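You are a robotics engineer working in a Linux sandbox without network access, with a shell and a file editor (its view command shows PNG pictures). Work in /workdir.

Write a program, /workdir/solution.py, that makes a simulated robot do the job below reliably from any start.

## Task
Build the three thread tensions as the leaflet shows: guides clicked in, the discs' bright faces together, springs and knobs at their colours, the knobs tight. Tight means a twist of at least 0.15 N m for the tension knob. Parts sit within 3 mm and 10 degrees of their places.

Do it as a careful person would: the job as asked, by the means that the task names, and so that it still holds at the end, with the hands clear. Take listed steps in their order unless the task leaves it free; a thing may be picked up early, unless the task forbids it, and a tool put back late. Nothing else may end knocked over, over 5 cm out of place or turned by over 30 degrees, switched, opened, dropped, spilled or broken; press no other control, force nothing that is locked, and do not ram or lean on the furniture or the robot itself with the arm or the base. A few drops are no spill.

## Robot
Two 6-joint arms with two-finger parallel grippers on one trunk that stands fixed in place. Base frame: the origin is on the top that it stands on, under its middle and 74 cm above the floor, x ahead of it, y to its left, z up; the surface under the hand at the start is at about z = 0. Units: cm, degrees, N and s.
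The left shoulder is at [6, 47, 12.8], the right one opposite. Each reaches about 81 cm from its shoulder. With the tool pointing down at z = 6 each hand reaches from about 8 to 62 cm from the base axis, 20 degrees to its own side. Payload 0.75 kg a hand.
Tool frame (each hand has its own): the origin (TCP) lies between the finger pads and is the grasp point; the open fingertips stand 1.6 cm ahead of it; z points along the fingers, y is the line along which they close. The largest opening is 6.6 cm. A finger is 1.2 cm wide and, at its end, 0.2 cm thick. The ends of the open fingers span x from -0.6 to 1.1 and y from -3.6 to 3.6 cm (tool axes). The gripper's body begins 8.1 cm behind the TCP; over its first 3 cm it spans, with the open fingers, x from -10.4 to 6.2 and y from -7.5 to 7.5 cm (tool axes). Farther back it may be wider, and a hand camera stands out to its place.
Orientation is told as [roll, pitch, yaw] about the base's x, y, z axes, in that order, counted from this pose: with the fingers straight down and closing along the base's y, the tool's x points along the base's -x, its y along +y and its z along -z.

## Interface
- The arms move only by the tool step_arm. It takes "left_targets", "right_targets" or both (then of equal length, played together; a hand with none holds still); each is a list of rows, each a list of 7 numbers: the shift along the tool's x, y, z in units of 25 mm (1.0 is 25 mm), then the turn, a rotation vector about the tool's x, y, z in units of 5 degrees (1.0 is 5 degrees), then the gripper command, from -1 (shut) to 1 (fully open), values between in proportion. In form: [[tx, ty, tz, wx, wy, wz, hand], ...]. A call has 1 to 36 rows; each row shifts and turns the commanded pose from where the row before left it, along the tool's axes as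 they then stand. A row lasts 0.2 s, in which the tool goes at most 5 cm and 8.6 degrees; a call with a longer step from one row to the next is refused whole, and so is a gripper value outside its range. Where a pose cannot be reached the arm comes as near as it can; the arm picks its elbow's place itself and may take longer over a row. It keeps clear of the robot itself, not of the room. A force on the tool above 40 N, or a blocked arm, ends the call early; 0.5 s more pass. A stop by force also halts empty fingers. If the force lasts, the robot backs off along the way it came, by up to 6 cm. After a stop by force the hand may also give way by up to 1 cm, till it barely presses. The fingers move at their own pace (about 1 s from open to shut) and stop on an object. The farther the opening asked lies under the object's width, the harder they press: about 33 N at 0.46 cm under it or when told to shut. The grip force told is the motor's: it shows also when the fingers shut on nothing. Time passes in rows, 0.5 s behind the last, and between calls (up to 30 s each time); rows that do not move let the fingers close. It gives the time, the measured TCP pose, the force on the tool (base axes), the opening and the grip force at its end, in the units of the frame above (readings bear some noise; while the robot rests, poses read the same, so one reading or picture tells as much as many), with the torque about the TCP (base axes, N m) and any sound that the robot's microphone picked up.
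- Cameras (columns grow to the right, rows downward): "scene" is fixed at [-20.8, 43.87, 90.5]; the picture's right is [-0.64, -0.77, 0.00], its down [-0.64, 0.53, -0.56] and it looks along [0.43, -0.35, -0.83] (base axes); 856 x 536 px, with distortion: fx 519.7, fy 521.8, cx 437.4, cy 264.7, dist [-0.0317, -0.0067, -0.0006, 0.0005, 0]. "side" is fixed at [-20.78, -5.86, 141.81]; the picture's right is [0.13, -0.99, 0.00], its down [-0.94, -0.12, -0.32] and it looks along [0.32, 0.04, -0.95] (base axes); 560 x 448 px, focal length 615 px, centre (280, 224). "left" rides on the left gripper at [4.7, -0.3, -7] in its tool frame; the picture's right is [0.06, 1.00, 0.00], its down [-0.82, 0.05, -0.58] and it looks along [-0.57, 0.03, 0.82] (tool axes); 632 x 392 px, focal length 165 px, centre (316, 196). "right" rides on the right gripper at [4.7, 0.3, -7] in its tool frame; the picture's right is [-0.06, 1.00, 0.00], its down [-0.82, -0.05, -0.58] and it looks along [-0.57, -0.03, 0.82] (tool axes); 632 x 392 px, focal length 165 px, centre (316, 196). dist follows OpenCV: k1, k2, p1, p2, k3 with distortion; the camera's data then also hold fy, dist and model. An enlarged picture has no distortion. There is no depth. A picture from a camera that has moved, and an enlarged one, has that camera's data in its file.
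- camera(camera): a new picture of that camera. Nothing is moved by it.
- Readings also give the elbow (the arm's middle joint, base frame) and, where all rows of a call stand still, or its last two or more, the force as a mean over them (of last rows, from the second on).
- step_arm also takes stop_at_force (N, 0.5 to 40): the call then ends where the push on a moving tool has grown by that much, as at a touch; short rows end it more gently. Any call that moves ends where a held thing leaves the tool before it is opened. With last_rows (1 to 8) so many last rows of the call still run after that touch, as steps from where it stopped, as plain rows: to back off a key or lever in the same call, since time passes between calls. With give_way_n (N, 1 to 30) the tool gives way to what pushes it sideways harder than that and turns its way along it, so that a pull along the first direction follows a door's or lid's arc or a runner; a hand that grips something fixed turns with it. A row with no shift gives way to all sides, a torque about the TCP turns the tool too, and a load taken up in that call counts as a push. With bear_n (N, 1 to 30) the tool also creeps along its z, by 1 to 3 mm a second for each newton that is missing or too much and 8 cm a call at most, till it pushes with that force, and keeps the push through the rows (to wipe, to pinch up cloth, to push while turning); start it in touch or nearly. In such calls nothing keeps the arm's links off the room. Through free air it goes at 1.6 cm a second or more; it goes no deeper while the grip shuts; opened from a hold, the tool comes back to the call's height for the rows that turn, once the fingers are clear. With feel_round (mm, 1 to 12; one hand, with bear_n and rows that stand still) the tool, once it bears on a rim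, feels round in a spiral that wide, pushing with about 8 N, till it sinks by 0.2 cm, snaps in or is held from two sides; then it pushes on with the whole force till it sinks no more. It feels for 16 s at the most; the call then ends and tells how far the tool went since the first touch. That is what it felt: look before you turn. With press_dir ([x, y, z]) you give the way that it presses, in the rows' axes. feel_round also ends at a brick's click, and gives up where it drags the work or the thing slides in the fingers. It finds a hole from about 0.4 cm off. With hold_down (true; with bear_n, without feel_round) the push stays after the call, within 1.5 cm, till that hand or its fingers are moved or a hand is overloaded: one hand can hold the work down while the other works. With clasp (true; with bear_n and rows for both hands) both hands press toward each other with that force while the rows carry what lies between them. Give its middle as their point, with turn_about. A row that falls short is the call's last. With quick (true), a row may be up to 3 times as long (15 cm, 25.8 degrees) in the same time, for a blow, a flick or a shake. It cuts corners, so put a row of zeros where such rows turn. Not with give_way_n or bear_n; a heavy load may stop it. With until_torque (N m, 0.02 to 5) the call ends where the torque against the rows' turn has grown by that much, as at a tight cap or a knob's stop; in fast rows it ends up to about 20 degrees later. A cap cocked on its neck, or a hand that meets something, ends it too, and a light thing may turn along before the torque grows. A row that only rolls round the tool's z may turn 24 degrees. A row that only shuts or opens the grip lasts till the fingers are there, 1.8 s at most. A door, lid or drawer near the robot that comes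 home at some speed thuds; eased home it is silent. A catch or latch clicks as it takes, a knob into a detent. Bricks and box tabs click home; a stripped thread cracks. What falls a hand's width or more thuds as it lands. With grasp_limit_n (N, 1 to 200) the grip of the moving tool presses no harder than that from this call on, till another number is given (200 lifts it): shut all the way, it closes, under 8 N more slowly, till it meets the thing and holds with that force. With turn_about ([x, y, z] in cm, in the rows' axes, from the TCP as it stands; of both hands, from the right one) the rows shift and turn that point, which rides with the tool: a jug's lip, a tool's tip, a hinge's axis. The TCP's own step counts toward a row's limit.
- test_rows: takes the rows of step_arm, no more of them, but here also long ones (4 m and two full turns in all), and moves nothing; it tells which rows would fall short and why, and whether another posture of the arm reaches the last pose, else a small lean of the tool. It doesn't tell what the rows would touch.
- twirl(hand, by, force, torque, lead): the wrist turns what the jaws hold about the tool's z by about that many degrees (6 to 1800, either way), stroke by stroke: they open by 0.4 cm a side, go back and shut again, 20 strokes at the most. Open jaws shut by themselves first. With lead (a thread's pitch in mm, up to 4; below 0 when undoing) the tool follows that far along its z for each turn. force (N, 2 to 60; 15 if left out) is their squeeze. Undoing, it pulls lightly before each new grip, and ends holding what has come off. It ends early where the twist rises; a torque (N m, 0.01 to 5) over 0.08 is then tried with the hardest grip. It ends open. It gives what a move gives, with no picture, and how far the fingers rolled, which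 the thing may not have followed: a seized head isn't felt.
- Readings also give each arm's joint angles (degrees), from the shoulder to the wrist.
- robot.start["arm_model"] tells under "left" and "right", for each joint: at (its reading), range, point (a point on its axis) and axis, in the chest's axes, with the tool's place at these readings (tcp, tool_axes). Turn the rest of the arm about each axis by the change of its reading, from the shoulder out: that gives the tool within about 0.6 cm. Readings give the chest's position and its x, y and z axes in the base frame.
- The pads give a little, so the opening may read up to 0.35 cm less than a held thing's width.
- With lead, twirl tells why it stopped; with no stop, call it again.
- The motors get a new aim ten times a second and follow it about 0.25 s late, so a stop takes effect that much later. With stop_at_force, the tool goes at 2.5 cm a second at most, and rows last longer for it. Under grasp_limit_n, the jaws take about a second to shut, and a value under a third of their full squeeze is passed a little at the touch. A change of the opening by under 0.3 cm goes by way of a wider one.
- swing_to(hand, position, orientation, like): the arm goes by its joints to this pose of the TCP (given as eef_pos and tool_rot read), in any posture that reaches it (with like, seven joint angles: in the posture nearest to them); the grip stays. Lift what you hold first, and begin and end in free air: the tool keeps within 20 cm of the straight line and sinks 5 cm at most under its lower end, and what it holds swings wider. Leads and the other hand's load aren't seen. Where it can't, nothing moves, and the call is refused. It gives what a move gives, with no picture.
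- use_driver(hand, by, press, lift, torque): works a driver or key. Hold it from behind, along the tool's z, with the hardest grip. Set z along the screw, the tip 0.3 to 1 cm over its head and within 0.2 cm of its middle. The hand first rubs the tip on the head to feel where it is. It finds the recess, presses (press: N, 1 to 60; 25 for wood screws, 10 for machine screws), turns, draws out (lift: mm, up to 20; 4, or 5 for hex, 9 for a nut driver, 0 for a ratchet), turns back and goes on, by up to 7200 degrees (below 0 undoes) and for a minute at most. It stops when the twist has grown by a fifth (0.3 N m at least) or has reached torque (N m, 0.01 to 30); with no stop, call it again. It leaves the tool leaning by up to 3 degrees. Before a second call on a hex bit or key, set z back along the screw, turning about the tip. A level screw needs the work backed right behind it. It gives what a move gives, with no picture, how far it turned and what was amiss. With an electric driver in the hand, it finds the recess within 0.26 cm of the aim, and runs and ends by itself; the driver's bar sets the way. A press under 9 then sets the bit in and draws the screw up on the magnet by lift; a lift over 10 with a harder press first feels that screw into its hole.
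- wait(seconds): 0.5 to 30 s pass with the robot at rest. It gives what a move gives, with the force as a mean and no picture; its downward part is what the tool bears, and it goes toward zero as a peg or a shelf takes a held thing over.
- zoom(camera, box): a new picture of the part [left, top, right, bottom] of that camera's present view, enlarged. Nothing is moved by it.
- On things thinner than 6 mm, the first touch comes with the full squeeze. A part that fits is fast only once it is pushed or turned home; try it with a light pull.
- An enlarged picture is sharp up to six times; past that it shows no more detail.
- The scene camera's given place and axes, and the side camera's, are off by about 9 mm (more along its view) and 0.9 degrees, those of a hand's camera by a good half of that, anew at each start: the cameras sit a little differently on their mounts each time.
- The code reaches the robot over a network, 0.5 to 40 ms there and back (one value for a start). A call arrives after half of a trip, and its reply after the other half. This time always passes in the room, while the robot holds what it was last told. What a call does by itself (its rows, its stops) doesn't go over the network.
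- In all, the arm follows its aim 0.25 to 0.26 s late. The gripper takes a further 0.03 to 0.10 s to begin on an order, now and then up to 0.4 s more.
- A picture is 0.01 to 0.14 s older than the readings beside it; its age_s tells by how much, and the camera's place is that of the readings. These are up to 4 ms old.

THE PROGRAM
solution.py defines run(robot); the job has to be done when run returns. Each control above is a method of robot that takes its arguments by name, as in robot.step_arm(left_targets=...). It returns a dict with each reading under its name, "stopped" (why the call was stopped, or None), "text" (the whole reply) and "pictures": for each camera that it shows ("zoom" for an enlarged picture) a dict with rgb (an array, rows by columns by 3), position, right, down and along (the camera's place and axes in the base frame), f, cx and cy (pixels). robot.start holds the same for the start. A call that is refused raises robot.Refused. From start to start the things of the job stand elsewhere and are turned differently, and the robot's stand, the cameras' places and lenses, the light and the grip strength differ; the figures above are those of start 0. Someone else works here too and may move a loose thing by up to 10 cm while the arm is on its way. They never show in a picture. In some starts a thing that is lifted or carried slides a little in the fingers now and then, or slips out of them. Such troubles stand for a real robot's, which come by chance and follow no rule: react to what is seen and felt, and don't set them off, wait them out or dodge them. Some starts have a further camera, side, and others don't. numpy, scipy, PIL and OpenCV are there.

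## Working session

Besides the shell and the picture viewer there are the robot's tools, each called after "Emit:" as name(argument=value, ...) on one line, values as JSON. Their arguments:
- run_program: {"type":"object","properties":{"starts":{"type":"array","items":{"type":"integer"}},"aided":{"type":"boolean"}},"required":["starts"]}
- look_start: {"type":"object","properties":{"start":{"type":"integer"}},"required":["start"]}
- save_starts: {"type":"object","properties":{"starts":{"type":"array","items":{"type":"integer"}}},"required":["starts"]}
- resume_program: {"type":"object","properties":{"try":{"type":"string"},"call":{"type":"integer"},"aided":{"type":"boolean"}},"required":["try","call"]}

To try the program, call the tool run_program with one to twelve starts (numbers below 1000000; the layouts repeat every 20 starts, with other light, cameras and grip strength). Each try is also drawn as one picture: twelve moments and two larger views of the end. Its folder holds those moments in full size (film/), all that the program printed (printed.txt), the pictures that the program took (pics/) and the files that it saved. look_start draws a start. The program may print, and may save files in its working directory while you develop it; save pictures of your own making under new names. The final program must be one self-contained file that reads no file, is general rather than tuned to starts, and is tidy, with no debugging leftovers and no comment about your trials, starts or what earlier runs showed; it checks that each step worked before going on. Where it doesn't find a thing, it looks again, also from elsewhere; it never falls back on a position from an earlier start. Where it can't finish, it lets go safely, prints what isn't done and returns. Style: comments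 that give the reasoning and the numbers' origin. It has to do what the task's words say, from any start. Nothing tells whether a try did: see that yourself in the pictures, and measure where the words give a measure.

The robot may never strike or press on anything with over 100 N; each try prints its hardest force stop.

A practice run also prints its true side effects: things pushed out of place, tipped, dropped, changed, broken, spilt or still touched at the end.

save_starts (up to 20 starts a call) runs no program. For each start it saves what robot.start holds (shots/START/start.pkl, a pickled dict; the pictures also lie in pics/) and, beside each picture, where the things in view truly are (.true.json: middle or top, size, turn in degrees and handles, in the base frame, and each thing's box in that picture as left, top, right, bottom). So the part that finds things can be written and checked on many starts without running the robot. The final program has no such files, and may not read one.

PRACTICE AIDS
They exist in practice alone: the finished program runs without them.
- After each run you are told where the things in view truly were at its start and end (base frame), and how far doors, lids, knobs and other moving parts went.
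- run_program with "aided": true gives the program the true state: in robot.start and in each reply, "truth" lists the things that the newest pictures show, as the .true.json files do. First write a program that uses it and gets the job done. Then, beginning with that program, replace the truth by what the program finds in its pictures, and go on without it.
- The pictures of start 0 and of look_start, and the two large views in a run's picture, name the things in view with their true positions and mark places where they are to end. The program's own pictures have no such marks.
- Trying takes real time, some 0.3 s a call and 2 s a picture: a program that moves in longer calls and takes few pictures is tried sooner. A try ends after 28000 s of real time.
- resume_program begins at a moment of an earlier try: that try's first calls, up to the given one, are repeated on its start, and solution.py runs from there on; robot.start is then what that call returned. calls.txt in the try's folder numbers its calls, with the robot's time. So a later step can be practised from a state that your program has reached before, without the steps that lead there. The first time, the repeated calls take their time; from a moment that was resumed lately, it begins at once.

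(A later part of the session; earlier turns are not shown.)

```bash
cd /workdir; cat dev/src/35_room.py dev/src/37_parts.py
```

```text
# ============================================================================ the room
# Rows of x from, x to, y from, y to and top: the board, the plate and the guides' holders.
BLOCKS = np.array(
    [[MAT_X[0] - RIM, MAT_X[1] + RIM, -MAT_Y - RIM, MAT_Y + RIM, MAT_Z],
     [PLATE_X[0] - FOOT, PLATE_X[1] + FOOT, -PLATE_Y - FOOT, PLATE_Y + FOOT, FOOT_Z],
     [PLATE_X[0], PLATE_X[1], -PLATE_Y, PLATE_Y, PLATE_Z]]
    + [[HOLDER_X - HOLDER_HALF, HOLDER_X + HOLDER_HALF, -y - HOLDER_HALF, -y + HOLDER_HALF,
        HOLDER_TOP] for y in COLUMNS])


def beside_blocks(points):
    """How far each point lies outside each block, seen from above."""
    from_plate = (points[..., :2] - PLATE[:2, 3]) @ PLATE[:2, :2]
    x, y = (np.where(BLOCKS[:, 4] >= FOOT_Z, from_plate[..., i, None], points[..., i, None])
            for i in (0, 1))
    return np.max([BLOCKS[:, 0] - x, x - BLOCKS[:, 1], BLOCKS[:, 2] - y, y - BLOCKS[:, 3]], 0)


def ground(points):
    """The height of the surface under each point."""
    return ((beside_blocks(points) < 0) * BLOCKS[:, 4]).max(-1)


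def posts():
    return placed(PLATE, np.outer(list(POST_Y.values()), EY))


def hand_points(*openings):
    """Points on the hand's surface in the tool's frame, and the room that each should have."""
    points = [(TIP_X[0] - FLARE[0] * d + u * (TIP_X[1] - TIP_X[0] + (FLARE[0] + FLARE[1]) * d),
               side * (opening / 2 + v * (TIP_THICK + FLARE[2] * d)), TIP_Z - d)
              for opening in openings for d in (0, 0.5, 1, 1.7, 2.5, 3.5, 4.5, 6, 7.5, 9)
              for u in (0, 0.5, 1) for v in (0, 1) for side in (1, -1)]
    # The gripper's body and the wrist, as the robot's description gives them.
    points += itertools.product(np.linspace(-10.4, 6.2, 8), np.linspace(-7.5, 7.5, 7), [-8.1])
    points += itertools.product(np.linspace(-10.4, 6.2, 5), np.linspace(-7.5, 7.5, 5), [-12])
    points = np.vstack([points, circle(5, -17, 8), circle(5, -22, 8)])
    return points, np.clip(0.15 * (TIP_Z - points[:, 2]) - 0.05, -0.05, 0.6)


def clearance(tools, hand, pillars):
    """The room that the hand has to spare at each pose: to the surfaces, and to the things.

    Things are given as pillars: rows of x, y, radius and top.
    """
    points, wanted = hand
    tools = np.asarray(tools)
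    points = points @ np.swapaxes(tools[..., :3, :3], -1, -2) + tools[..., None, :3, 3]
    z = points[..., 2:]
    blocks = np.maximum(beside_blocks(points), z - BLOCKS[:, 4]).min(-1)
    beside = np.hypot(points[..., :1] - pillars[:, 0], points[..., 1:2] - pillars[:, 1])
    things = np.maximum(beside - pillars[:, 2], z - pillars[:, 3]).min(-1)
    leaflet = LEAFLET_X + 0.3 * points[..., 2] - points[..., 0]     # it leans back more than that
    return np.array([(np.minimum(blocks, z[..., 0]) - wanted).min(-1),
                     (np.minimum(things, leaflet) - wanted).min(-1)])


def behind_blocks(point, sight, margin):
    """Whether a block stands on the line from a point to point + sight."""
    line = point + sight * np.linspace(0.04, 0.5, 40)[:, None]
    return (line[:, 2] < ground(line) + margin).any()


def hidden(point, sight, pillars):
    """As behind_blocks, for all things."""
    line = point + sight * np.linspace(0.04, 1, 40)[:, None]
    x, y, radius, top = pillars[np.hypot(*(pillars[:, :2] - point[:2]).T) > 1.2].T
    within = (np.hypot(line[:, :1] - x, line[:, 1:2] - y) < radius + 0.6) & (line[:, 2:] < top + 0.6)
    return within.any() or behind_blocks(point, sight, 0.3)


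def robot_pillars(base):
    """The camera pole and the two arms' feet, for this pose of the robot's base."""
    rows = np.array([[0, 0, 5.2, 3.8], [0, 0, 3.7, 10.5], [0, 0, 2.2, 200]]
                    + [[6, y, r, top] for y in (47, -47) for r, top in ((11.5, 0.8), (7.5, 16))])
    rows[:, :2] = placed(base, rows[:, :3] * (1, 1, 0))[:, :2]
    return rows


# ============================================================================ the parts
def slab(profile, thickness):
    """A piece of a guide: half of its broad side as (x, z) corners, mirrored and extruded."""
    return np.array([(a * x, b * thickness / 2, z) for x, z in profile
                     for a in (1, -1) for b in (1, -1)])


class Kind:
    """A kind of part.  Its frame lies in its middle, with z up when it is built in.

    pieces are convex bodies, rings are circles on its faces (middle, normal, radius), and
    `filled` is the least share of its silhouette that has its colour.
    """

    def __init__(self, name, colour, pieces, rings, half, filled):
        self.name, self.colour, self.filled = name, colour, filled
        self.pieces, self.rings = pieces, rings
        self.corners = np.vstack(pieces)
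        self.radius, self.half = self.corners[:, 0].max(), half
        if len(pieces) == 1:        # the outline leaves out the chamfers on which the part rests
            self.corners = np.vstack([circle(self.radius, z, 12) for z in (-half, half)])

    def __str__(self):
        return f"{self.colour} {self.name}"

    def alike(self, T):
        """The poses that cannot be told from T."""
        spins = range(0, 360, 180 if self.name == "guide" else 15)
        flips = (0, np.pi) if self.name in ("spring", "seat") and T[2, 2] < 0.5 else (0,)
        return [T @ pose(turn(flip * EX) @ turn(spin * DEG * EZ)) for flip in flips for spin in spins]


def turned_part(name, colour, profile, rings, half, filled):
    """A round part from (radius, z) pairs; a ring lies on the face on its side of the middle."""
    return Kind(name, colour, [np.vstack([circle(r, z, 32) for r, z in profile])],
                [(z * EZ, np.sign(z) * EZ, r) for r, z in rings], half, filled)


GUIDE = Kind("guide", "bright",
             [slab([(0.38, -1.45), (0.38, -0.6)], 0.47), slab([(0.69, -0.6), (0.69, -0.18)], 0.8),
              slab([(0.69, -0.18), (0.69, 1.04), (0.57, 1.33), (0.28, 1.45)], 0.5)],
             [(np.array([0, side * 0.27, 0.8]), side * EY, 0.18) for side in (1, -1)], 1.45, 0.2)
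# The six discs are alike; they are told apart by the face that is up.
BRIGHT_DISC = turned_part("disc", "bright", [(1.3, -0.11), (1.3, 0)], [(0.4, 0.18)], 0.15, 0.3)
DARK_DISC = turned_part("disc", "dark", [(1.3, -0.02), (1.3, 0.13)], [(0.41, 0.12)], 0.15, 0.6)
SEAT = turned_part("seat", "dark", [(1, -0.3), (1, 0.32)], [(0.42, 0.42), (0.42, -0.42)], 0.4, 0.6)
SPRINGS = {colour: turned_part("spring", colour, [(0.68, -0.7), (0.68, 0.71)],
                               [(0.545, 0.75), (0.545, -0.75)], 0.75, 0.35) for colour in POST_Y}
KNOBS = {colour: turned_part("knob", colour, [(1.48, -0.98), (1.39, 0.96)],
                             [(1.365, 0.97), (0.9, 1.0), (1.42, -1.0), (0.28, -1.05)], 1.1, 0.27)
         for colour in POST_Y}
BOSS = turned_part("boss", "bright", [(1.1, PLATE_Z), (1.1, BOSS_TOP)], [], 0, -1)
KINDS = [*KNOBS.values(), *SPRINGS.values(), DARK_DISC, SEAT, BRIGHT_DISC, GUIDE]


def outline(view, kind, T, count=60):
    """Points on the edges that the part shows, in its own frame, and their normals in view."""
    hulls = []
    for piece in kind.pieces:
        pixels = view.pixels(placed(T, piece))
        order = cv2.convexHull(pixels.astype(np.float32), returnPoints=False)[:, 0]
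        order = np.r_[order, order[0]]
        sides = np.diff(pixels[order], axis=0)
        hulls.append((piece[order], pixels[order], unit(sides[:, ::-1] * (1, -1)),
                      np.r_[0, np.linalg.norm(sides, axis=1).cumsum()]))
    spacing = max(hull[3][-1] for hull in hulls) / count
    points, normals = [], []
    for corners, _, outward, lengths in hulls:
        at = np.arange(spacing / 2, lengths[-1], spacing)
        on_hull = np.stack([np.interp(at, lengths, c) for c in corners.T], 1)
        pixels, free = view.pixels(placed(T, on_hull)), np.ones(len(at), bool)
        for other, other_pixels, other_outward, _ in hulls:
            if other is not corners:
                free &= ((pixels[:, None] - other_pixels[1:]) * other_outward).sum(2).max(1) > 0
        points.append(on_hull[free])
        normals.append(outward[np.searchsorted(lengths, at) - 1][free])
    for middle, normal, radius in kind.rings:
        if unit(view.eye - placed(T, middle)) @ T[:3, :3] @ normal > 0.3:
            spokes = circle(1, 0, int(0.4 * count * radius / kind.radius)) @ swing(EZ, normal).T
            points.append(middle + radius * spokes)
            normals.append(view.normals(placed(T, points[-1]),
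                                        np.cross(normal, spokes) @ T[:3, :3].T,
                                        spokes @ T[:3, :3].T))
    return np.vstack(points), np.vstack(normals)


def edge_agreement(view, points, normals, blur):
    """1 where the picture has an edge across a point's normal, 0 on plain or hidden ground."""
    field = sample(view.edge_field(blur), view.pixels(points).reshape(-1, len(normals), 2))
    doubled = np.c_[normals[:, 0] ** 2 - normals[:, 1] ** 2, 2 * normals.prod(1)]
    return (field * doubled).sum(2).reshape(points.shape[:-1])


def in_sight(view, points):
    return view.shows(points) & ~view.behind_fingers(points, -0.03) & (points[:, 2] > ground(points) - 0.1)


def likeness(views, kind, T, any_colour=False):
    """How much of the part's outline the views show at this pose; 0 if the colour is wrong."""
    agreement, filled = [], []
    for view in views:
        points, normals = outline(view, kind, T)
        seen = in_sight(view, placed(T, points))
        if seen.mean() > 0.4:
            agreement.append(edge_agreement(view, placed(T, points), normals, 1)[seen].mean())
            inside = placed(T, points[seen] * np.linspace(0.5, 0.9, 5)[:, None, None])
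            filled.append(sample(view.mask(kind.colour), view.pixels(inside)).mean())
    if not agreement:
        return 0.0
    # A dark face may have a grey sheen from one side, and a knob's underside is white.
    filled = {BRIGHT_DISC: min, GUIDE: np.mean}.get(kind, max)(filled)
    upturned = kind.name == "knob" and T[2, 2] < -0.9
    return np.mean(agreement) if any_colour or filled > kind.filled / (1 + 2 * upturned) else 0.0


def fit_pose(views, kind, T, spread, reaches=(0.2, 0.12, 0.07)):
    """Draws the outline onto the pictures' edges; spread is the doubt about T (6x6 or 6)."""
    start = T
    stiffness = np.diag(1 / np.asarray(spread) ** 2) if np.ndim(spread) == 1 else np.linalg.inv(spread)
    for reach in reaches:
        marks = []
        for view in views:
            points, normals = outline(view, kind, T)
            seen = in_sight(view, placed(T, points))
            if seen.sum() < 10:
                continue
            points, normals = points[seen], normals[seen]
            pixels = max(2, int(round(reach * view.scale(T[:3, 3]))))
            profiles = np.log(view.profiles(placed(T, points), normals, pixels + 2) + 20)
            contrast = steepness(profiles, 2)
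            found, offsets = crossing(profiles, np.tanh(4 * contrast) - 0.25, 2)
            at = view.pixels(placed(T, points)) + offsets[:, None] * normals
            marks.append((view, points[found], normals[found], at[found], pixels))
        for _ in range(4):
            information, pull = stiffness.copy(), stiffness @ gap(start, T)
            for view, points, normals, at, pixels in marks:
                points = placed(T, points)
                miss = ((view.pixels(points) - at) * normals).sum(1)
                slopes = view.slopes(points, normals)
                J = np.c_[slopes, np.cross(points - T[:3, 3], slopes)]
                weight = 0.3 / (1 + (miss / max(1, pixels / 3)) ** 2)
                information, pull = information + J.T @ (J * weight[:, None]), pull + J.T @ (weight * miss)
            T = nudged(T, -np.linalg.solve(information, pull))
    return T


def resting_ways(kind):
    """The orientations in which a part of this kind may be found."""
    if kind is GUIDE:       # standing, or lying on its collar and the end of its head
        return [turn(yaw * DEG * EZ) @ turn(tilt * DEG * EX)
                for tilt, span in ((0, 180), (96, 360)) for yaw in range(0, span, 15)]
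    tilts = {"knob": (30, 60, 90), "spring": (90,), "seat": (25, 90), "disc": (25,)}[kind.name]
    ways = [turn(yaw * DEG * EZ) @ turn(tilt * DEG * EX) for tilt in tilts for yaw in range(0, 360, 20)]
    return [np.eye(3)] + ways + [turn(np.pi * EX)] * (kind.name == "knob")


def homes(kind):
    """The poses on the pegs and in the holders where such parts are kept."""
    if kind is GUIDE:
        return [pose(turn(np.pi / 2 * EZ), (HOLDER_X, -y, 1.5 + kind.half)) for y in COLUMNS]
    return [pose(p=(x, y, PEG_Z + kind.half)) for x, y in PEGS.get(kind.name, ())]


def rest_height(kind, R, spots):
    """The height of a part's middle when it is lowered onto the ground at each spot."""
    corners = kind.corners @ R.T
    lower = corners[np.argsort(corners[:, 2])[:len(corners) // 2]]
    corners = np.vstack([corners, lower.mean(0)])           # it may lie across an edge
    return (ground(spots[..., None, :] + corners) - corners[:, 2]).max(-1)


class Part:
    """A part that has been seen, and how well the pictures bore that out."""

    def __init__(self, kind, T, likeness=1.0):
        self.kind, self.pose, self.likeness = kind, T, likeness

    @property
    def place(self):
        return self.pose[:3, 3]

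    @property
    def upright(self):
        return self.pose[2, 2] > np.cos(10 * DEG)

    @property
    def on_plate(self):
        return beside_blocks(self.place)[1] < 0.7

    @property
    def at_home(self):
        return self.upright and any(abs(self.place - T[:3, 3]).max() < 0.4 for T in homes(self.kind))

    @property
    def credible(self):
        """A guide mirrors the table, so half its outline is all that it shows; on the plate,
        whose print has edges of its own, it must show more.  A lying spring's outline has gaps."""
        if self.kind is GUIDE:
            return self.likeness > (0.53 if self.on_plate else 0.33)
        return self.likeness > (0.42 if self.kind.name == "spring" and not self.upright else 0.6)

    def pillars(self):
        if self.kind is GUIDE:
            spots = [(x, 0, z) for x in (-0.35, 0.35) for z in (-0.4, 0.3, 1.1)] + [(0, 0, -1.1)]
            return [(x, y, 0.4, z + 0.35) for x, y, z in placed(self.pose, spots)]
        corners = self.kind.corners @ self.pose[:3, :3].T
        return [(*self.place[:2], np.hypot(*corners.T[:2]).max(),
                 self.place[2] + corners[:, 2].max())]


def apart(points, others):
    """The distance, seen from above, from each point to the nearest of the others."""
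    others = np.reshape(others, (-1, 3))
    return np.linalg.norm(points[..., None, :2] - others[:, :2], axis=-1).min(-1, initial=999)


def search(views, kind, places, radius, taken=()):
    """The likeliest such part at rest within `radius` of the places, off the taken ones."""
    spots = (level_grid(4, 0.15, 0) + np.mean(places, axis=0)).reshape(-1, 3)
    spots = spots[(apart(spots, places) < radius) & (apart(spots, taken) > 0.9)
                  & (apart(spots, posts()) > kind.radius)]
    guesses = []
    for R in resting_ways(kind) if len(spots) else []:
        spots[:, 2] = rest_height(kind, R, spots)
        T, merit = pose(R, spots.mean(0)), np.zeros(len(spots))
        for view in views:
            points, normals = outline(view, kind, T, 30)
            blur = max(1, round(0.07 * view.scale(T[:3, 3])))
            merit += edge_agreement(view, spots[:, None] + points @ R.T, normals, blur).mean(1)
            core = view.pixels(spots[:, None] + 0.6 * points[::4] @ R.T)
            merit += 0.3 * sample(view.mask(kind.colour), core).mean(1)
        merit[spots[:, 2] > ground(spots) + np.hypot(kind.radius, kind.half)] = -9     # it would fall
        guesses.append((merit.max(), pose(R, spots[merit.argmax()])))
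    guesses = [T for _, T in sorted(guesses[1:], key=lambda guess: -guess[0])[:4] + guesses[:1]]
    kept = [T for T in homes(kind)
            if apart(T[:3, 3], places) < radius + 0.5 and apart(T[:3, 3], taken) > 0.9]
    best, found = 0, Part(kind, np.eye(4), 0)
    for count, T in enumerate(kept + guesses):
        # A part that stands or lies flat has its height and tilt from the ground.
        flat = abs(T[2, 2]) < 0.15 or abs(T[2, 2]) > 0.98
        T = fit_pose(views, kind, T, (0.3, 0.3, 0.02, 0.01, 0.01, 0.3) if flat else (0.3,) * 6)
        part = Part(kind, T, likeness(views, kind, T) - (0 if flat else 0.05))
        # From one side, a part on its peg looks much like one on the mat behind the peg.
        merit = part.credible + part.likeness + 0.2 * (count < len(kept) and part.at_home)
        if merit > best:
            best, found = merit, part
    return found


def parts_in(view, wanted, fixtures):
    """The parts of the wanted kinds that a view shows outside the given pillars."""
    def strike_out(image, points):
        hull = cv2.convexHull(view.pixels(points).clip(-3000, 3000).astype(np.int32))
        cv2.fillConvexPoly(image, hull, 0)
        cv2.polylines(image, [hull], True, 0, 5)

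    # Only what has edges near it can be a part; plain grey is the plate or the robot.
    unexplained = np.float32(np.linalg.norm(view.edge_field(1), axis=2) > 0.5)
    unexplained = cv2.dilate(unexplained, np.ones((7, 7)))
    for x, y, radius, top in fixtures:
        if top > MAT_Z:
            heights = ground(np.r_[x, y]), min(top, 16)
            strike_out(unexplained, np.vstack([circle(radius, z, 16) for z in heights]) + (x, y, 0))
    found = []
    for colour in (*POST_Y, "dark", "bright"):
        kinds, mask = [kind for kind in wanted if kind.colour == colour], view.mask(colour).copy()
        if colour in POST_Y:        # its ring and its label on the plate
            printed = PRINTED & (abs(BOARD_EDGES[:, 1] - POST_Y[colour]) < 3.5)
            for piece in (BOARD_EDGES[:, 0] > -2, BOARD_EDGES[:, 0] < -2):
                strike_out(mask, placed(PLATE, BOARD_EDGES[printed & piece, :3]))
        for _ in range(150 if kinds else 0):
            share = cv2.GaussianBlur(mask * unexplained, (0, 0), 7)
            _, most, _, pixel = cv2.minMaxLoc(share)
            if most < 0.2:
                break
            ray = np.array([view.on_level(pixel, z) for z in np.arange(6.6, 0, -0.3)])
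            height = np.minimum.accumulate(ray[:, 2] - ground(ray))
            ray = ray[(height > -1.3) & (height < 2 * max(kind.half for kind in kinds) + 0.3)]
            part = None
            if (len(ray) and view.depth(ray[0]) < 45 and ray[0, 0] < LEAFLET_X
                    and not view.behind_fingers(ray[0], 0.15)):
                taken = [part.place for part in found]
                part = max((search([view], kind, ray, 1.0, taken) for kind in kinds),
                           key=lambda part: part.credible + part.likeness)
            if part and part.credible and not behind_blocks(part.place, view.eye - part.place, -0.3):
                found.append(part)
                strike_out(unexplained, placed(part.pose, 1.05 * part.kind.corners))
            cv2.circle(mask, pixel, 20, 0, -1)
    return found
```

```bash
cd /workdir; cat dev/src/40_arm.py
```

```text
# ============================================================================ the arms
JOINTS = [0, 1, 3, 4, 5, 6]                 # the third of the seven readings is no joint
TOOL_DOWN = np.diag([-1.0, 1.0, -1.0])      # the orientation that reads as [0, 0, 0]


class Chain:
    """The arm's geometry as robot.start tells it, in the base frame."""

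    def __init__(self, start, side):
        model = start["arm_model"][side]
        chest = pose(np.array(start["chest axes"]).T, start["chest position"])
        self.zero = np.radians(model["at"])[JOINTS]
        self.limits = np.radians(model["range"])[JOINTS]
        self.points = placed(chest, model["point"])[JOINTS]
        self.axes = unit(np.array(model["axis"])[JOINTS] @ chest[:3, :3].T)
        axes = Rotation.from_matrix(np.array(model["tool_axes"]).T).as_matrix()
        self.tool = chest @ pose(axes, model["tcp"])

    def rolled(self, q):
        """The last joint's angle about the tool's z; the two arms count it opposite ways."""
        return q[5] * np.sign(self.axes[5] @ self.tool[:3, 2])

    def forward(self, q):
        """The tool's pose and its Jacobian."""
        R, p, axes, points = np.eye(3), np.zeros(3), np.empty((6, 3)), np.empty((6, 3))
        for j in range(6):
            axes[j], points[j] = R @ self.axes[j], R @ self.points[j] + p
            R = R @ turn(self.axes[j] * (q[j] - self.zero[j]))
            p = points[j] - R @ self.points[j]
        T = pose(R, p) @ self.tool
        return T, np.vstack([np.cross(axes, T[:3, 3] - points).T, axes.T])

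    def backward(self, T):
        """The joint angles for a pose, with the elbow up and the wrist bent down, or None."""
        motion, axes = T @ inverse(self.tool), self.axes
        shoulder, elbow, wrist = self.points[[1, 2, 4]]
        upper, fore, span = elbow - shoulder, wrist - elbow, placed(motion, wrist) - shoulder
        lengths = np.linalg.norm([upper, fore], axis=1)
        bend = (span @ span - lengths @ lengths) / (2 * lengths.prod())
        if abs(bend) > 1:
            return None
        waist = angle_about(axes[0], upper + fore, span)
        bend = np.arccos(bend) - angle_about(axes[2], upper, fore)
        lift = angle_about(axes[1], upper + turn(bend * axes[2]) @ fore,
                           turn(-waist * axes[0]) @ span)
        # What is left of the rotation is the wrist's: a roll, a pitch and a roll.
        pitch = angle_about(axes[4], axes[3], axes[5])
        frame = np.c_[axes[3], axes[4], np.cross(axes[3], axes[4])]
        rest = ((turn(waist * axes[0]) @ turn((lift + bend) * axes[1]) @ frame).T
                @ motion[:3, :3] @ turn(pitch * axes[4]) @ frame)
        turns = Rotation.from_matrix(rest).as_euler("XYX") - (0, pitch, 0)
        return wrapped(self.zero + np.r_[waist, lift, bend, turns])


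def solve_joints(forward, goal, q):
    """The joint angles next to q that give this pose, or None."""
    for _ in range(30):
        T, J = forward(q)
        step = np.linalg.solve(J.T @ J + 1e-6 * np.eye(6), J.T @ gap(T, goal))
        q = q + step * min(1, 0.5 / (abs(step).max() + 1e-12))
        if abs(step).max() < 1e-4:
            return q if abs(gap(T, goal)).max() < 0.05 else None
    return None


class Calibration:
    """A Kalman filter for what lies between the joint readings and the true poses.

    Its state: an offset and a sag for each joint, the base's pose in the board's frame, the
    camera's pose on the tool, and a small rest that holds only near the last picture.
    """
    REST = np.r_[[0.05] * 3, [0.12 * DEG] * 3]      # what offsets and sag leave unexplained

    def __init__(self, chain, mount):
        self.chain, self.mount, self.base = chain, mount, np.eye(4)
        self.offset, self.sag, self.rest = np.zeros((3, 6))
        # The spreads are those that the robot's description gives.
        self.P = np.diag(np.r_[np.array([1, 1, 1, 2.5, 1.5, 3]) * DEG, [0.5 * DEG] * 6,
                               2, 2, 0.2, 0.15 * DEG, 0.15 * DEG, 5 * DEG,
                               [0.4] * 3, [0.5 * DEG] * 3, self.REST] ** 2)

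    def forward(self, q):
        """The true pose of the tool and its Jacobian."""
        T, J = self.chain.forward(q + self.offset + self.sag * self.load(q))
        return nudged(self.base @ T, self.rest), both(self.base[:3, :3]) @ J

    def load(self, q):
        """The lever of the hand's weight on each joint, in half metres."""
        return self.chain.forward(q)[1][2] / 50

    def travel(self, distance):
        keep = np.exp(-distance / 10)
        self.rest = self.rest * keep
        self.P[24:] *= keep
        self.P[:, 24:] *= keep
        self.P[24:, 24:] += (1 - keep ** 2) * np.diag(self.REST ** 2)

    def correct(self, view, H, marks, least):
        before, doubt = view.camera, H @ self.P @ H.T
        information = locate_camera(view, marks, doubt, least)
        if information is None:
            return False
        x = self.P @ H.T @ np.linalg.solve(doubt, gap(before, view.camera))
        gain = np.linalg.solve(np.eye(6) + information @ doubt, information)
        self.P = self.P - self.P @ H.T @ (gain + gain.T) / 2 @ H @ self.P
        self.offset, self.sag = self.offset + x[:6], self.sag + x[6:12]
        self.base, self.mount = nudged(self.base, x[12:18]), nudged(self.mount, x[18:24])
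        self.rest = self.rest + x[24:]
        return True

    def see_fingers(self, view):
        """Corrects the camera's mount from a view whose frame is the tool's."""
        return self.correct(view, np.eye(30)[18:24], finger_marks, 36)

    def see_board(self, view, q):
        """Corrects everything from a view taken at the joint readings q."""
        tool, J = self.forward(q)
        to_eye = lever(view.eye - tool[:3, 3])
        H = np.hstack([to_eye @ J, to_eye @ J * self.load(q), lever(view.eye - self.base[:3, 3]),
                       both(tool[:3, :3]), to_eye])
        if not self.correct(view, H, board_marks, 30):
            return False
        # The filter is linear; the rest takes up what that misses after a large correction.
        view.tool = view.camera @ inverse(self.mount)
        self.rest = self.rest + gap(self.forward(q)[0], view.tool)
        return True


class Friction:
    """Learns how far each joint stays from its command.

    A joint ends at command + bias + droop * load - play * (its direction of travel).
    """
    PLAY = np.array([0.32, 0.75, 0.47, 0.3, 0.15, 0.55]) * DEG      # from slow ramps up and down
    JITTER = np.array([0.08, 0.14, 0.17, 0.15, 0.22, 0.2]) * DEG    # scatter of a single move

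    def __init__(self):
        self.x = np.c_[np.zeros((6, 2)), self.PLAY]
        self.P = np.array([np.diag([1.5 * DEG, 2 * DEG, 0.2 * play]) ** 2 for play in self.PLAY])

    def lag(self, load, way):
        return (self.x * np.c_[np.ones(6), load, -way]).sum(1)

    def unsettle(self, spread):
        self.P[:, 0, 0] += spread ** 2

    def learn(self, load, way, miss, travel):
        self.unsettle(0.03 * DEG + 0.01 * travel)
        h = np.c_[np.ones(6), load, -way]
        Ph = np.einsum("jab,jb->ja", self.P, h)
        gain = Ph / ((Ph * h).sum(1) + self.JITTER ** 2)[:, None]
        self.x += gain * np.clip(miss, -1.5 * DEG, 1.5 * DEG)[:, None]
        self.P -= gain[:, :, None] * Ph[:, None, :]


class Arm:
    """One arm with its hand and camera, moved by true poses in the board's frame."""

    def __init__(self, robot, side):
        self.robot, self.side = robot, side
        self.chain, self.friction = Chain(robot.start, side), Friction()
        self.picture, self.balance = robot.start["pictures"][side], np.ones(3)
        self.q = self.chain.zero
        self.calibration = Calibration(self.chain, None)
        self.take(robot.start)
        self.command, self.adrift, self.grip = self.read, True, FULL_OPENING
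        self.told_mount = inverse(self.read) @ camera_pose(self.picture)
        self.calibration.mount = self.told_mount

    def take(self, reply):
        """Takes over the readings of a reply."""
        self.reply, self.opening = reply, reply[self.side + "_opening"]
        R = Rotation.from_euler("xyz", reply[self.side + "_tool_rot"], degrees=True).as_matrix()
        self.note(pose(R @ TOOL_DOWN, reply[self.side + "_eef_pos"]),
                  np.radians(reply[self.side + "_joint angles"])[JOINTS])

    def note(self, read, near):
        # The pose is told more finely than the joint angles, so these are reckoned from it.
        q = solve_joints(self.chain.forward, read, near)
        q = near if q is None else q
        self.calibration.travel(0.3 + 25 * abs(q - self.q).max())
        self.read, self.q = read, q

    @property
    def tool(self):
        return self.calibration.forward(self.q)[0]

    @property
    def shoulder(self):
        return placed(self.calibration.base, self.chain.points[1])

    # ------------------------------------------------------------------ looking
    def snap(self, at=None, zoom=1):
        """A picture, enlarged round the point `at` if asked, with the poses as believed."""
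        if zoom == 1:
            picture = self.robot.camera(camera=self.side)["pictures"][self.side]
        else:
            whole = self.view_of(self.picture)
            size = np.round(whole.size / zoom)
            corner = np.round(np.clip(whole.pixels(at) - size / 2, 0, whole.size - size))
            box = [int(v) for v in np.r_[corner, corner + size]]
            picture = self.robot.zoom(camera=self.side, box=box)["pictures"]["zoom"]
        self.note(camera_pose(picture) @ inverse(self.told_mount), self.q)
        return self.view_of(picture)

    def view_of(self, picture):
        tool = self.tool
        return View(picture, self.balance, tool @ self.calibration.mount, tool, self.opening)

    def look(self, at=None, zoom=1):
        """As snap; whatever the picture shows of the board corrects the poses."""
        view = self.snap(at, zoom)
        view.located = self.calibration.see_board(view, self.q)
        return view

    def look_at_fingers(self):
        view = self.snap(placed(self.tool, (0.3, 0, 1)), 3.5)
        view.camera, view.tool = self.calibration.mount, np.eye(4)
        return self.calibration.see_fingers(view)

    # ------------------------------------------------------------------ moving
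    def joints_for(self, goal):
        """Joint readings that give a true pose, to a fraction of a degree, or None."""
        q = self.chain.backward(inverse(self.calibration.base) @ goal)
        # A stretched elbow or a straight wrist would turn small moves into large ones.
        if q is None or q[2] < 27 * DEG or q[4] < 20 * DEG or abs(q[3]) > 95 * DEG:
            return None
        q = q - self.calibration.offset - self.calibration.sag * self.calibration.load(q)
        room = np.minimum(q - self.chain.limits[:, 0], self.chain.limits[:, 1] - q)
        return q if room.min() > 5 * DEG else None

    def foot_room(self, q, opening):
        """The room of the fingertips and of the gripper's body from the arm's own foot.

        The robot stops short where one of them is used up; test_rows gave the distances.
        """
        points = [[(0, y * opening / 2, z) for y in (-1, 0, 1)] for z in (0, -8)]
        tips, body = placed(self.chain.forward(q)[0], points) - self.chain.points[1] * (1, 1, 0)
        return np.array([np.hypot(*tips.T[:2]).min() - 12.3,
                         np.linalg.norm(body - 2.5 * EZ, axis=1).min() - 16.8])

    def play(self, rows, **options):
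        """Plays rows of steps in the tool's axes; tells whether all of them ran."""
        rows = np.c_[np.array(rows) / np.repeat([2.5, 5 * DEG], 3),
                     np.full(len(rows), 2 * self.grip / FULL_OPENING - 1)].round(7).tolist()
        for first in range(0, len(rows), 36):
            targets = {self.side + "_targets": rows[first:first + 36]}
            self.take(self.robot.step_arm(**targets, **options))
            if self.reply["stopped"] or "bear_n" in options or "out of reach" in self.reply["text"]:
                self.adrift = True          # the robot has moved the command by itself
                break
        return not self.reply["stopped"]

    def anchor(self):
        """Gives the command as a whole pose, so that it is known again."""
        lag = self.friction.lag(self.calibration.load(self.q), np.zeros(6))
        self.command = self.chain.forward(self.q - lag)[0]
        angles = Rotation.from_matrix(self.command[:3, :3] @ TOOL_DOWN).as_euler("xyz", True)
        with contextlib.suppress(self.robot.Refused):       # then it is tried before the next move
            self.take(self.robot.swing_to(hand=self.side, position=self.command[:3, 3].tolist(),
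                                          orientation=angles.tolist(),
                                          like=self.reply[self.side + "_joint angles"]))
            self.adrift = False

    def follow(self, path, learn=True, **options):
        """Leads the joints through a list of readings, commanding beyond their friction."""
        if self.adrift:
            self.anchor()
        start, last, commands, rows = self.q, self.q, [], []
        for q in path:
            load, way = self.calibration.load(q), np.clip((q - last) / (0.1 * DEG), -1, 1)
            commands.append(q - self.friction.lag(load, way))
            last = q
        # A joint left at the edge of its play creeps on, so the last row takes the pull off.
        for q in commands + [commands[-1], last - self.friction.lag(load, 0.3 * way)]:
            step = gap(self.command, self.chain.forward(q)[0])
            parts = int(max(np.linalg.norm(step[:3]) / 4.9, np.linalg.norm(step[3:]) / 0.148)) + 1
            for _ in range(parts):      # a row may go 5 cm and 8.6 degrees
                rows.append(both(self.command[:3, :3].T) @ step / parts)
                self.command = nudged(self.command, step / parts)
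        if not self.play(rows, **options):
            if options:
                return False
            raise Setback(f"the {self.side} arm was stopped: {self.reply['stopped']}")
        if learn and not self.adrift:
            self.friction.learn(load, way, self.q - last, abs(last - start)[:5].max())
        return True

    def go(self, *goals, pace=2.0, learn=True, **options):
        """Goes in straight lines, `pace` cm a row, slowing toward the end.

        In touch with something, a miss tells nothing of the friction: learn must be off.
        """
        path, q, here = [], self.q, self.tool
        for goal in goals:
            step = gap(here, goal)
            rows = int(max(np.linalg.norm(step[:3]) / pace, np.linalg.norm(step[3:]) / 0.14)) + 1
            shares = np.arange(1, rows + 1) / rows
            if goal is goals[-1] and np.linalg.norm(step[:3]) > 0.6 * rows:
                shares = np.r_[shares[:-1], 1 - 0.25 / rows, 1]
            for share in shares:
                q = solve_joints(self.calibration.forward, nudged(here, share * step), q)
                if q is None:
                    raise Setback("the way leads out of the arm's reach")
                path.append(q)
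            here = goal
        return self.follow(path, learn, **options)

    def settle(self, goal, tolerance):
        """Goes to a pose again and again till it is met sideways; a move scatters by 1 mm.

        Returns False if something holds the hand back.
        """
        friction, misses = copy.deepcopy(self.friction), []
        for _ in range(10):
            self.go(goal, pace=1.0)
            miss = gap(goal, self.tool)[:3]
            if np.hypot(*miss[:2]) < tolerance and abs(miss[2]) < 0.12:
                break
            misses.append(max(np.hypot(*miss[:2]), miss[2]))
            if len(misses) > 2 and min(misses[-3:]) > 0.28 and np.ptp(misses[-3:]) < 0.08:
                self.friction = friction        # taken for friction, it would be pushed ever harder
                return False
            tolerance *= 1.05
        return True

    def roll(self, angle):
        """Turns the wrist alone; such a row may go 24 degrees."""
        count = int(abs(angle) / (23 * DEG)) + 1
        self.command = self.command @ pose(turn(angle * EZ))
        self.play([np.r_[0, 0, 0, 0, 0, angle / count]] * count)

    def set_grip(self, opening, **options):
        self.grip = float(np.clip(opening, 0, FULL_OPENING))
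        self.play([np.zeros(6)], **options)
```

```bash
cd /workdir; cat dev/src/50_plan.py dev/src/70_job.py dev/hook.py
```

```text
# ============================================================================ planning
PAD = np.array([0.28, 0, TIP_Z - 0.45])     # where on the pads a part is held
SPARE = 1.3                                 # the open fingers are this much wider than the part
HOVER = 3.0                                 # a part is looked at from this far above its grip


def leaflet_steps():
    """(kind, its pose when built in, the post's colour) in the leaflet's order."""
    steps = [(GUIDE, pose(turn(np.pi / 2 * EZ), (SLOT_X, y, 4.5)), post)
             for post, y in POST_Y.items()]
    floor = BOSS_TOP
    for layer in (BRIGHT_DISC, DARK_DISC, SEAT, SPRINGS, KNOBS):
        for post, y in POST_Y.items():
            kind = layer[post] if isinstance(layer, dict) else layer
            steps.append((kind, pose(p=(0, y, floor + kind.half)), post))
        floor += 2 * kind.half
    return steps


class Bench:
    """What is known to stand on the table, and what is left to do."""

    def __init__(self):
        PLATE[:] = np.eye(4)
        self.robot, self.loose, self.built, self.steps = [], [], [], leaflet_steps()
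        self.fast = False           # whether the part of the present step has clicked or is tight
        self.lost_at = {}           # by name, where a part was last before it went missing
        self.mirages = []           # where a close look has shown a supposed part to be none

    def note_plate(self, T):
        """Takes the plate to be at this pose, if that is further off than pictures scatter."""
        motion = T @ inverse(PLATE)
        if np.linalg.norm(placed(motion, posts()) - posts(), axis=1).max() > 0.15:
            print('plate moved', gap(PLATE, T) / U)  # DEV
            for moved in [PLATE, *(step[1] for step in self.steps), *(p.pose for p in self.built)]:
                moved[:] = motion @ moved

    def fixtures(self):
        """As pillars: the robot, the posts with their bosses, and what has been built."""
        stacks = [(x, y, radius, top) for x, y, _ in posts()
                  for radius, top in ((0.35, POST_TOP), (1.1, BOSS_TOP))]
        return [*self.robot, *stacks, *(row for part in self.built for row in part.pillars())]

    def pillars(self, but=None):
        pegs = [(x, y, 0.6, PEG_Z + 0.6) for spots in PEGS.values() for x, y in spots
                if but is None or apart(but.place, (x, y, 0)) > 0.5]
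        parts = [row for part in self.loose if part is not but for row in part.pillars()]
        return np.array(self.fixtures() + pegs + parts)

    def take_in(self, view):
        """Replaces what was known of the middle of a view by what the view shows."""
        wanted = [kind for kind in KINDS if any(kind.name == step[0].name for step in self.steps)]
        seen = [part for part in parts_in(view, wanted, self.fixtures())
                if part.place[0] < LEAFLET_X and view.shows(part.place, 20)
                and (part.likeness > 0.75 or apart(part.place, self.mirages) > 1.5)
                # The plate's print looks like many things; only a lost part can be there.
                and (not part.on_plate or part.kind.name in self.lost_at)]
        for part in self.loose:
            in_view = view.shows(part.place, 45) and not view.behind_fingers(part.place, 0.6)
            if not in_view and apart(part.place, [other.place for other in seen]) > 1:
                seen.append(part)
        self.loose = seen

    def free_spots(self, arms):
        """Level spots with room for the fingers, those that both arms reach best first."""
        spots = level_grid(24, 1, 0).reshape(-1, 3)
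        x, y, radius, top = self.pillars().T
        room = np.hypot(spots[:, :1] - x, spots[:, 1:2] - y) - radius - np.where(top > 10, 8, 3.5)
        spots = spots[(room.min(1) > 0) & (abs(beside_blocks(spots)).min(1) > 3)
                      & (ground(spots) <= MAT_Z) & (spots[:, 0] < LEAFLET_X - 9)
                      & (spots[:, 0] > arms[0].shoulder[0] - 3)]
        reach = np.max([apart(spots, arm.shoulder) for arm in arms], 0)
        chosen = []
        for spot in spots[np.argsort(reach)]:
            if len(chosen) < 12 and apart(spot, chosen) > 6:
                chosen.append(spot)
        return chosen


def holds(kind):
    """The poses in the tool's frame in which a part can be held: from above, leaning, sideways."""
    handle = 0.65 * EZ if kind is GUIDE else np.zeros(3)        # a guide's head, over its collar
    for side in (0, 90) if kind is GUIDE else (0,):
        for lean in range(-180, 180, 10):
            R = turn(lean * DEG * EY) @ TOOL_DOWN @ turn(side * DEG * EZ)
            yield pose(R, PAD - R @ handle)


def width(kind, hold):
    return 0.5 if kind is GUIDE and abs(hold[1, 1]) > 0.7 else 2 * kind.radius


def stances(arm, kind, poses, hold, pillars, rise):
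    """The ways to have the hand round a part at one of these poses, best first.

    Each is (cost, the part's pose, the tool's pose).  The hand must be able to come down
    from `rise` above.  It keeps its tips off the ground, but they must reach round the part.
    """
    tools = np.array(poses) @ inverse(hold)
    level = (tools[:, 2, 2] < -np.cos(62 * DEG)) & (abs(tools[:, 2, 1]) < 0.3)
    if not level.any():
        return []
    poses, tools = np.array(poses)[level], tools[level]
    hand = hand_points(width(kind, hold) + SPARE, width(kind, hold) + 0.4)
    lifts = np.zeros(len(tools))
    for _ in range(3):
        lift = np.maximum(0, -clearance(tools, hand, pillars[:1])[0])
        tools[:, 2, 3] += lift
        lifts += lift
    surfaces, things = clearance(tools, hand, pillars)
    bite = (([(x, 0, TIP_Z) for x in TIP_X] - PAD) @ -tools[:, 2, :3].T).max(0) - lifts
    found = []
    for i in np.flatnonzero((bite > 0.12) & (surfaces > -0.02) & (things > -0.15)):
        q, low = arm.joints_for(raised(tools[i], rise)), arm.joints_for(tools[i])
        if q is not None and low is not None:
            lean = np.arccos(min(1, -tools[i, 2, 2]))
            cost = ((lean / (30 * DEG)) ** 2 + 2 * lifts[i] + 3 * abs(tools[i, 2, 1])
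                    + 4 * np.exp(-things[i] / 0.3) + 2 * np.exp(-(q[2] / DEG - 27) / 10)
                    + 5 * np.exp(-arm.foot_room(low, width(kind, hold) + SPARE)).sum()
                    + 0.02 * q[5] ** 2 + 0.1 * abs(q[5] - arm.q[5]))
            found.append((cost, poses[i], tools[i]))
    return sorted(found, key=lambda stance: stance[0])


def entry_height(kind, target):
    """How far above its place a part is when it meets the mouth of its slot or its post."""
    return (PLATE_Z if kind is GUIDE else POST_TOP) + kind.half - target[2, 3]


def build_stances(arm, bench, kind, hold, target):
    """The ways to build in a part that is held so."""
    # A guide is pressed in by its broad faces, and a knob is turned by an upright wrist.
    if (-hold[2, 2] < np.cos({"knob": 12, "guide": 47}.get(kind.name, 35) * DEG)
            or (kind is GUIDE and width(kind, hold) > 1)):
        return []
    rise, pillars = entry_height(kind, target) + 1.5, bench.pillars()
    if kind.name == "knob" and arm.joints_for(raised(target @ pose(TOOL_DOWN), rise + 2)) is None:
        return []
    pillars = pillars[np.hypot(*(pillars[:, :2] - target[:2, 3]).T) > 0.1]      # not its own stack
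    return stances(arm, kind, kind.alike(target), hold, pillars, rise)


def rest_stances(arm, bench, kind, hold, spot, tilt):
    """The ways to set a held part down at a spot, tilted by this much about the closing line."""
    poses = []
    for yaw, sign in itertools.product(range(0, 360, 20), (1, -1) if tilt else (1,)):
        R = turn(yaw * DEG * EZ) @ turn(sign * tilt * DEG * hold[1, :3])
        # To turn a disc over, the hand leans so far that it needs some room under it.
        poses.append(pose(R, spot + (rest_height(kind, R, spot) + 3.6 * (tilt > 105)) * EZ))
    pillars = bench.pillars()
    found = stances(arm, kind, poses, hold, pillars, HOVER)
    if 60 < tilt < 120 and kind.name != "disc":
        # A part left lying must lie so that a slanting hand can take it and stand it up.
        slanting = [other for other in holds(kind) if -0.8 < other[2, 2] < -0.4
                    and found and rest_stances(arm, bench, kind, other, spot, 0)]
        found = (stance for stance in found if any(
            stances(arm, kind, kind.alike(stance[1]), other, pillars, HOVER) for other in slanting))
    return list(itertools.islice(found, 1))


def grips(arms, bench, part):
    """For each arm and hold the best grip on a loose part: (cost, arm, hold, tool's pose)."""
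    found = []
    for arm, hold in itertools.product(arms, holds(part.kind)):
        best = stances(arm, part.kind, part.kind.alike(part.pose), hold, bench.pillars(part), HOVER)[:1]
        found += [(cost, arm, hold, tool) for cost, _, tool in best]
    return sorted(found, key=lambda grip: grip[0])


def rest_tilts(kind, turn_over=False):
    """The tilts at which a part is set down, in the order of their use.

    A knob or a spring let go at up to 30 degrees rocks upright; a guide would fall.  A disc
    set on its rim, well past the vertical, falls onto its other face.
    """
    if turn_over:
        return 120, 110
    flat = (0, 30, 50)
    return {"guide": (0, 96), "disc": flat, "seat": flat}.get(kind.name, (0, 15, 30, 90, 105))


def plan(arms, bench, part, kind, target):
    """How to take a part: the arm, its pose, and the tilts for setting it down, if need be.

    A part that no arm can build in as it lies is first stood where both arms reach it.
    """
    options = grips(arms, bench, part)
    ways = [(cost + stance[0], arm, tool) for cost, arm, hold, tool in options
            for stance in build_stances(arm, bench, kind, hold, target)[:1]]
    if ways and part.kind is kind:
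        return *min(ways, key=lambda way: way[0])[1:], None
    spots = bench.free_spots(arms)
    turn_over = part.kind is not kind and not part.on_plate     # the posts leave no room for that
    for tilt, spot in itertools.product(rest_tilts(kind, turn_over), spots):
        ways = [(cost + stance[0], arm, tool) for cost, arm, hold, tool in options
                for stance in rest_stances(arm, bench, kind, hold, spot, tilt)[:1]]
        if ways:
            return *min(ways, key=lambda way: way[0])[1:], tilt
    part.likeness = 0
    raise Setback(f"no hand can get at the {part.kind}")


def plan_to_finish(arms, bench, part, target):
    """How to take a part that is half way in: the arm, its pose, and the part's pose at the end."""
    ways = [(cost, arm, end, tool) for arm in arms for hold in holds(part.kind)
            for cost, end, tool in build_stances(arm, bench, part.kind, hold, target)[:1]]
    if not ways:
        raise Setback(f"no hand can get at the {part.kind}")
    _, arm, end, tool = min(ways, key=lambda way: way[0])
    return arm, shifted(tool, part.place - end[:3, 3]), end


# ============================================================================ the job
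class Job:
    def __init__(self, robot):
        self.bench = Bench()
        self.arms = [Worker(robot, side, self.bench) for side in ("left", "right")]
        self.searches = 0

    def use(self, arm):
        """The arms work one at a time; the other waits on its own side."""
        for other in self.arms:
            if other is not arm:
                other.park()
        arm.parked = False
        return arm

    def nearest(self, point):
        """The arm at work if its camera gets near the point, else the nearer one."""
        reach = [apart(point, arm.shoulder) for arm in self.arms]
        reach = [0 if r < 66 and not arm.parked else r for r, arm in zip(reach, self.arms)]
        return self.use(self.arms[np.argmin(reach)])

    def get_ready(self):
        for arm in self.arms:
            arm.get_ready()
        for arm in self.arms:
            self.use(arm).find_board()
            for x in (4, -9):
                arm.survey(np.array([x, 23.0 * arm.sign, 0]), 0)

    def find(self, kind):
        """The loose part to take next; the table is searched if one is missing."""
        def same(other):
            return other is kind or other.name == kind.name == "disc"

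        needed = sum(same(step[0]) for step in self.bench.steps)
        side = 1 if kind.name in ("disc", "seat") else -1
        near = self.bench.lost_at.get(kind.name, np.array([-3.0, 23 * side, 0]))
        spots = [np.array([x, y, 0.0]) for x in (-20, -9, 4, 14) for y in range(-45, 46, 18)]
        for count, spot in enumerate([near, near] + sorted(spots, key=lambda s: apart(s, near))):
            parts = [part for part in self.bench.loose if same(part.kind)]
            # One that is hidden by its fellows shows up once they are gone.
            if len(parts) >= needed or (count > 5 and any(part.kind is kind for part in parts)):
                break
            self.searches += 1
            with contextlib.suppress(Setback):
                self.nearest(spot).survey(spot, wrapped(2.4 * self.searches) / 2)
        parts = [part for part in self.bench.loose if same(part.kind)]
        right = [part for part in parts if part.kind is kind]
        # A disc that has come to lie on its other face is turned over at once.
        surplus = len(parts) - len(right) > sum(same(s[0]) and s[0] is not kind for s in self.bench.steps)
        short = len(right) < sum(step[0] is kind for step in self.bench.steps)
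        parts = [part for part in parts if part not in right] if surplus and short else right
        if not parts:
            self.bench.mirages = []
            raise Setback(f"no {kind} is to be seen on the table")
        return parts

    def fetch(self, kind, target):
        """Gets a part into a hand that can build it in."""
        for _ in range(10):
            part = min(self.find(kind), key=lambda part: (
                not part.on_plate, part.at_home, not part.upright, apart(part.place, target[:3, 3])))
            as_kept = part.at_home or (kind.name == "knob" and part.upright and not part.on_plate)
            if kind is GUIDE or not as_kept or part.likeness < 0.75:
                part = self.nearest(part.place).inspect(part)
                if part is None:
                    continue
            arm, tool, tilt = plan(self.arms, self.bench, part, kind, target)
            print('plan', part.kind, part.place, part.pose[:3, 2], part.likeness, arm.side, tool[:3, 2], tilt)  # DEV
            well_held = self.use(arm).take_hold(part, tool)
            self.bench.loose.remove(part)
            arm.go(raised(arm.tool, HOVER), pace=0.6)
            if well_held and tilt is None:
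                return arm
            arm.set_down(self.bench.free_spots(self.arms), (tilt or 0, *rest_tilts(kind)))
        raise Setback(f"no {kind} could be taken the right way up")

    def free_hands(self):
        """After a setback: what is still held is set down, and the hand goes up."""
        for arm in self.arms:
            if not arm.parked:
                with contextlib.suppress(Setback):
                    if not arm.held:
                        arm.set_grip(max(arm.grip, 2))
                    arm.go(raised(arm.tool, np.clip(12 - arm.tool[2, 3], 0, HOVER)), pace=1.0)
                if arm.held:
                    with contextlib.suppress(Setback):
                        arm.set_down(self.bench.free_spots(self.arms), rest_tilts(arm.held))

    def check(self, kind, target):
        """Whether the part is seen at its place; one that is only half way in is brought home."""
        for _ in range(3):
            part = self.nearest(target[:3, 3]).seen_at(kind, target)
            if part is None:
                return False
            if part.place[2] < target[2, 3] + 0.25 and (
                    self.bench.fast or kind.name not in ("guide", "knob")):
                return True
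            arm, tool, end = plan_to_finish(self.arms, self.bench, part, target)
            self.use(arm).take_hold(part, tool)
            if not arm.bring_home(end):
                break
        raise Setback(f"the {kind} does not go all the way in")

    def do_step(self, kind, target):
        self.bench.fast = False
        for attempt in range(8):
            try:
                # A part that slipped out over its post may have fallen into place.
                if not (attempt and self.check(kind, target)):
                    self.fetch(kind, target).build_in(target)
                    if not self.check(kind, target):
                        self.bench.lost_at[kind.name] = target[:3, 3]
                        raise Setback(f"the {kind} is not seen at its place")
                self.bench.built.append(Part(kind, target))
                return True
            except Setback as setback:
                print(f"Trying again: {setback}.")
                self.free_hands()
        return False


def run(robot):
    job = Job(robot)
    steps = job.bench.steps
    try:
        job.get_ready()
        print([(str(p.kind), p.place.round(1).tolist(), round(float(p.likeness), 2)) for p in job.bench.loose])  # DEV
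        while steps and job.do_step(*steps[0][:2]):
            steps.pop(0)
    except (Setback, robot.Refused) as trouble:
        print(f"Giving up: {trouble}.")
    for arm in job.arms:
        with contextlib.suppress(Setback, robot.Refused):
            arm.park()
    for kind, _, post in steps:
        print(f"Not done: the {kind} of the {post} tension.")
    if not steps:
        print("The three tensions are built.")


# ---- development logging (not part of the final program)
import pickle as _pk, time as _tm, traceback as _tb
np.set_printoptions(precision=2,suppress=True,linewidth=200)
_LOG=[];_SET=[0];DEV_T=globals().get('DEV_T',2200);DEV_SETBACKS=globals().get('DEV_SETBACKS',10)
U=np.array([1,1,1,DEG,DEG,DEG])
def _wrap(cls,name,after):
    old=getattr(cls,name)
    def new(self,*a,**k):
        pre=self.q.copy();r=old(self,*a,**k);after(self,r,pre,a,k);return r
    setattr(cls,name,new)
class _R:
    def __init__(s,r):s._r=r;s.start=r.start;s.Refused=r.Refused;s.n=0;s.t=0
    def __getattr__(s,name):
        f=getattr(s._r,name)
        def g(**k):
            if s.t>DEV_T or _SET[0]>DEV_SETBACKS:raise RuntimeError('dev cap')
            s.n+=1;r=f(**k);s.t=r.get('t',s.t)
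            e=dict(kind='call',n=s.n,name=name,k=k,r={a:b for a,b in r.items() if a!='pictures'})
            for P in r.get('pictures',{}).values():
                e['P']={**P,'rgb':cv2.imencode('.jpg',np.ascontiguousarray(P['rgb'][...,::-1]),[1,97,cv2.IMWRITE_JPEG_SAMPLING_FACTOR,cv2.IMWRITE_JPEG_SAMPLING_FACTOR_444])[1].tobytes()}
            _LOG.append(e);s.last=e;return r
        return g
def _seen(self,v,pre,a,k):
    self.robot.last.update(camera=v.camera,tool=v.tool,opening=v.opening,side=self.side,q=self.q,located=getattr(v,'located',None),base=self.calibration.base);v.entry=self.robot.last
_wrap(Arm,'snap',_seen);_wrap(Arm,'look',_seen)
_wrap(Arm,'follow',lambda s,r,pre,a,k:s.robot.last.update(side=s.side,q0=pre,goal=a[0][-1],q=s.q,tool=s.tool,want=s.calibration.forward(a[0][-1])[0],learn=(a[1] if len(a)>1 else k.get('learn',True)),fx=s.friction.x.copy()))
_run=run
_print=print
def run(robot):
    global ROBOT,print
    ROBOT=_R(robot);t0=_tm.time()
    _f=open('log.txt','w')
    def print(*a):
        _SET[0]+=str(a[0]).startswith('Trying');_print('[%d %.0fs]'%(ROBOT.n,ROBOT.t),*a,file=_f,flush=True)
    try:_run(ROBOT)
    except Exception:print(_tb.format_exc());_print(_tb.format_exc()[-700:])
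    finally:
        for i in range(0,len(_LOG),500):_pk.dump(_LOG[i:i+500],open('log%02d.pkl'%(i//500),'wb'))
        _pk.dump(robot.start,open('start.pkl','wb'));print('real time %.0f cpu %.0f'%(_tm.time()-t0,_tm.process_time()))
```

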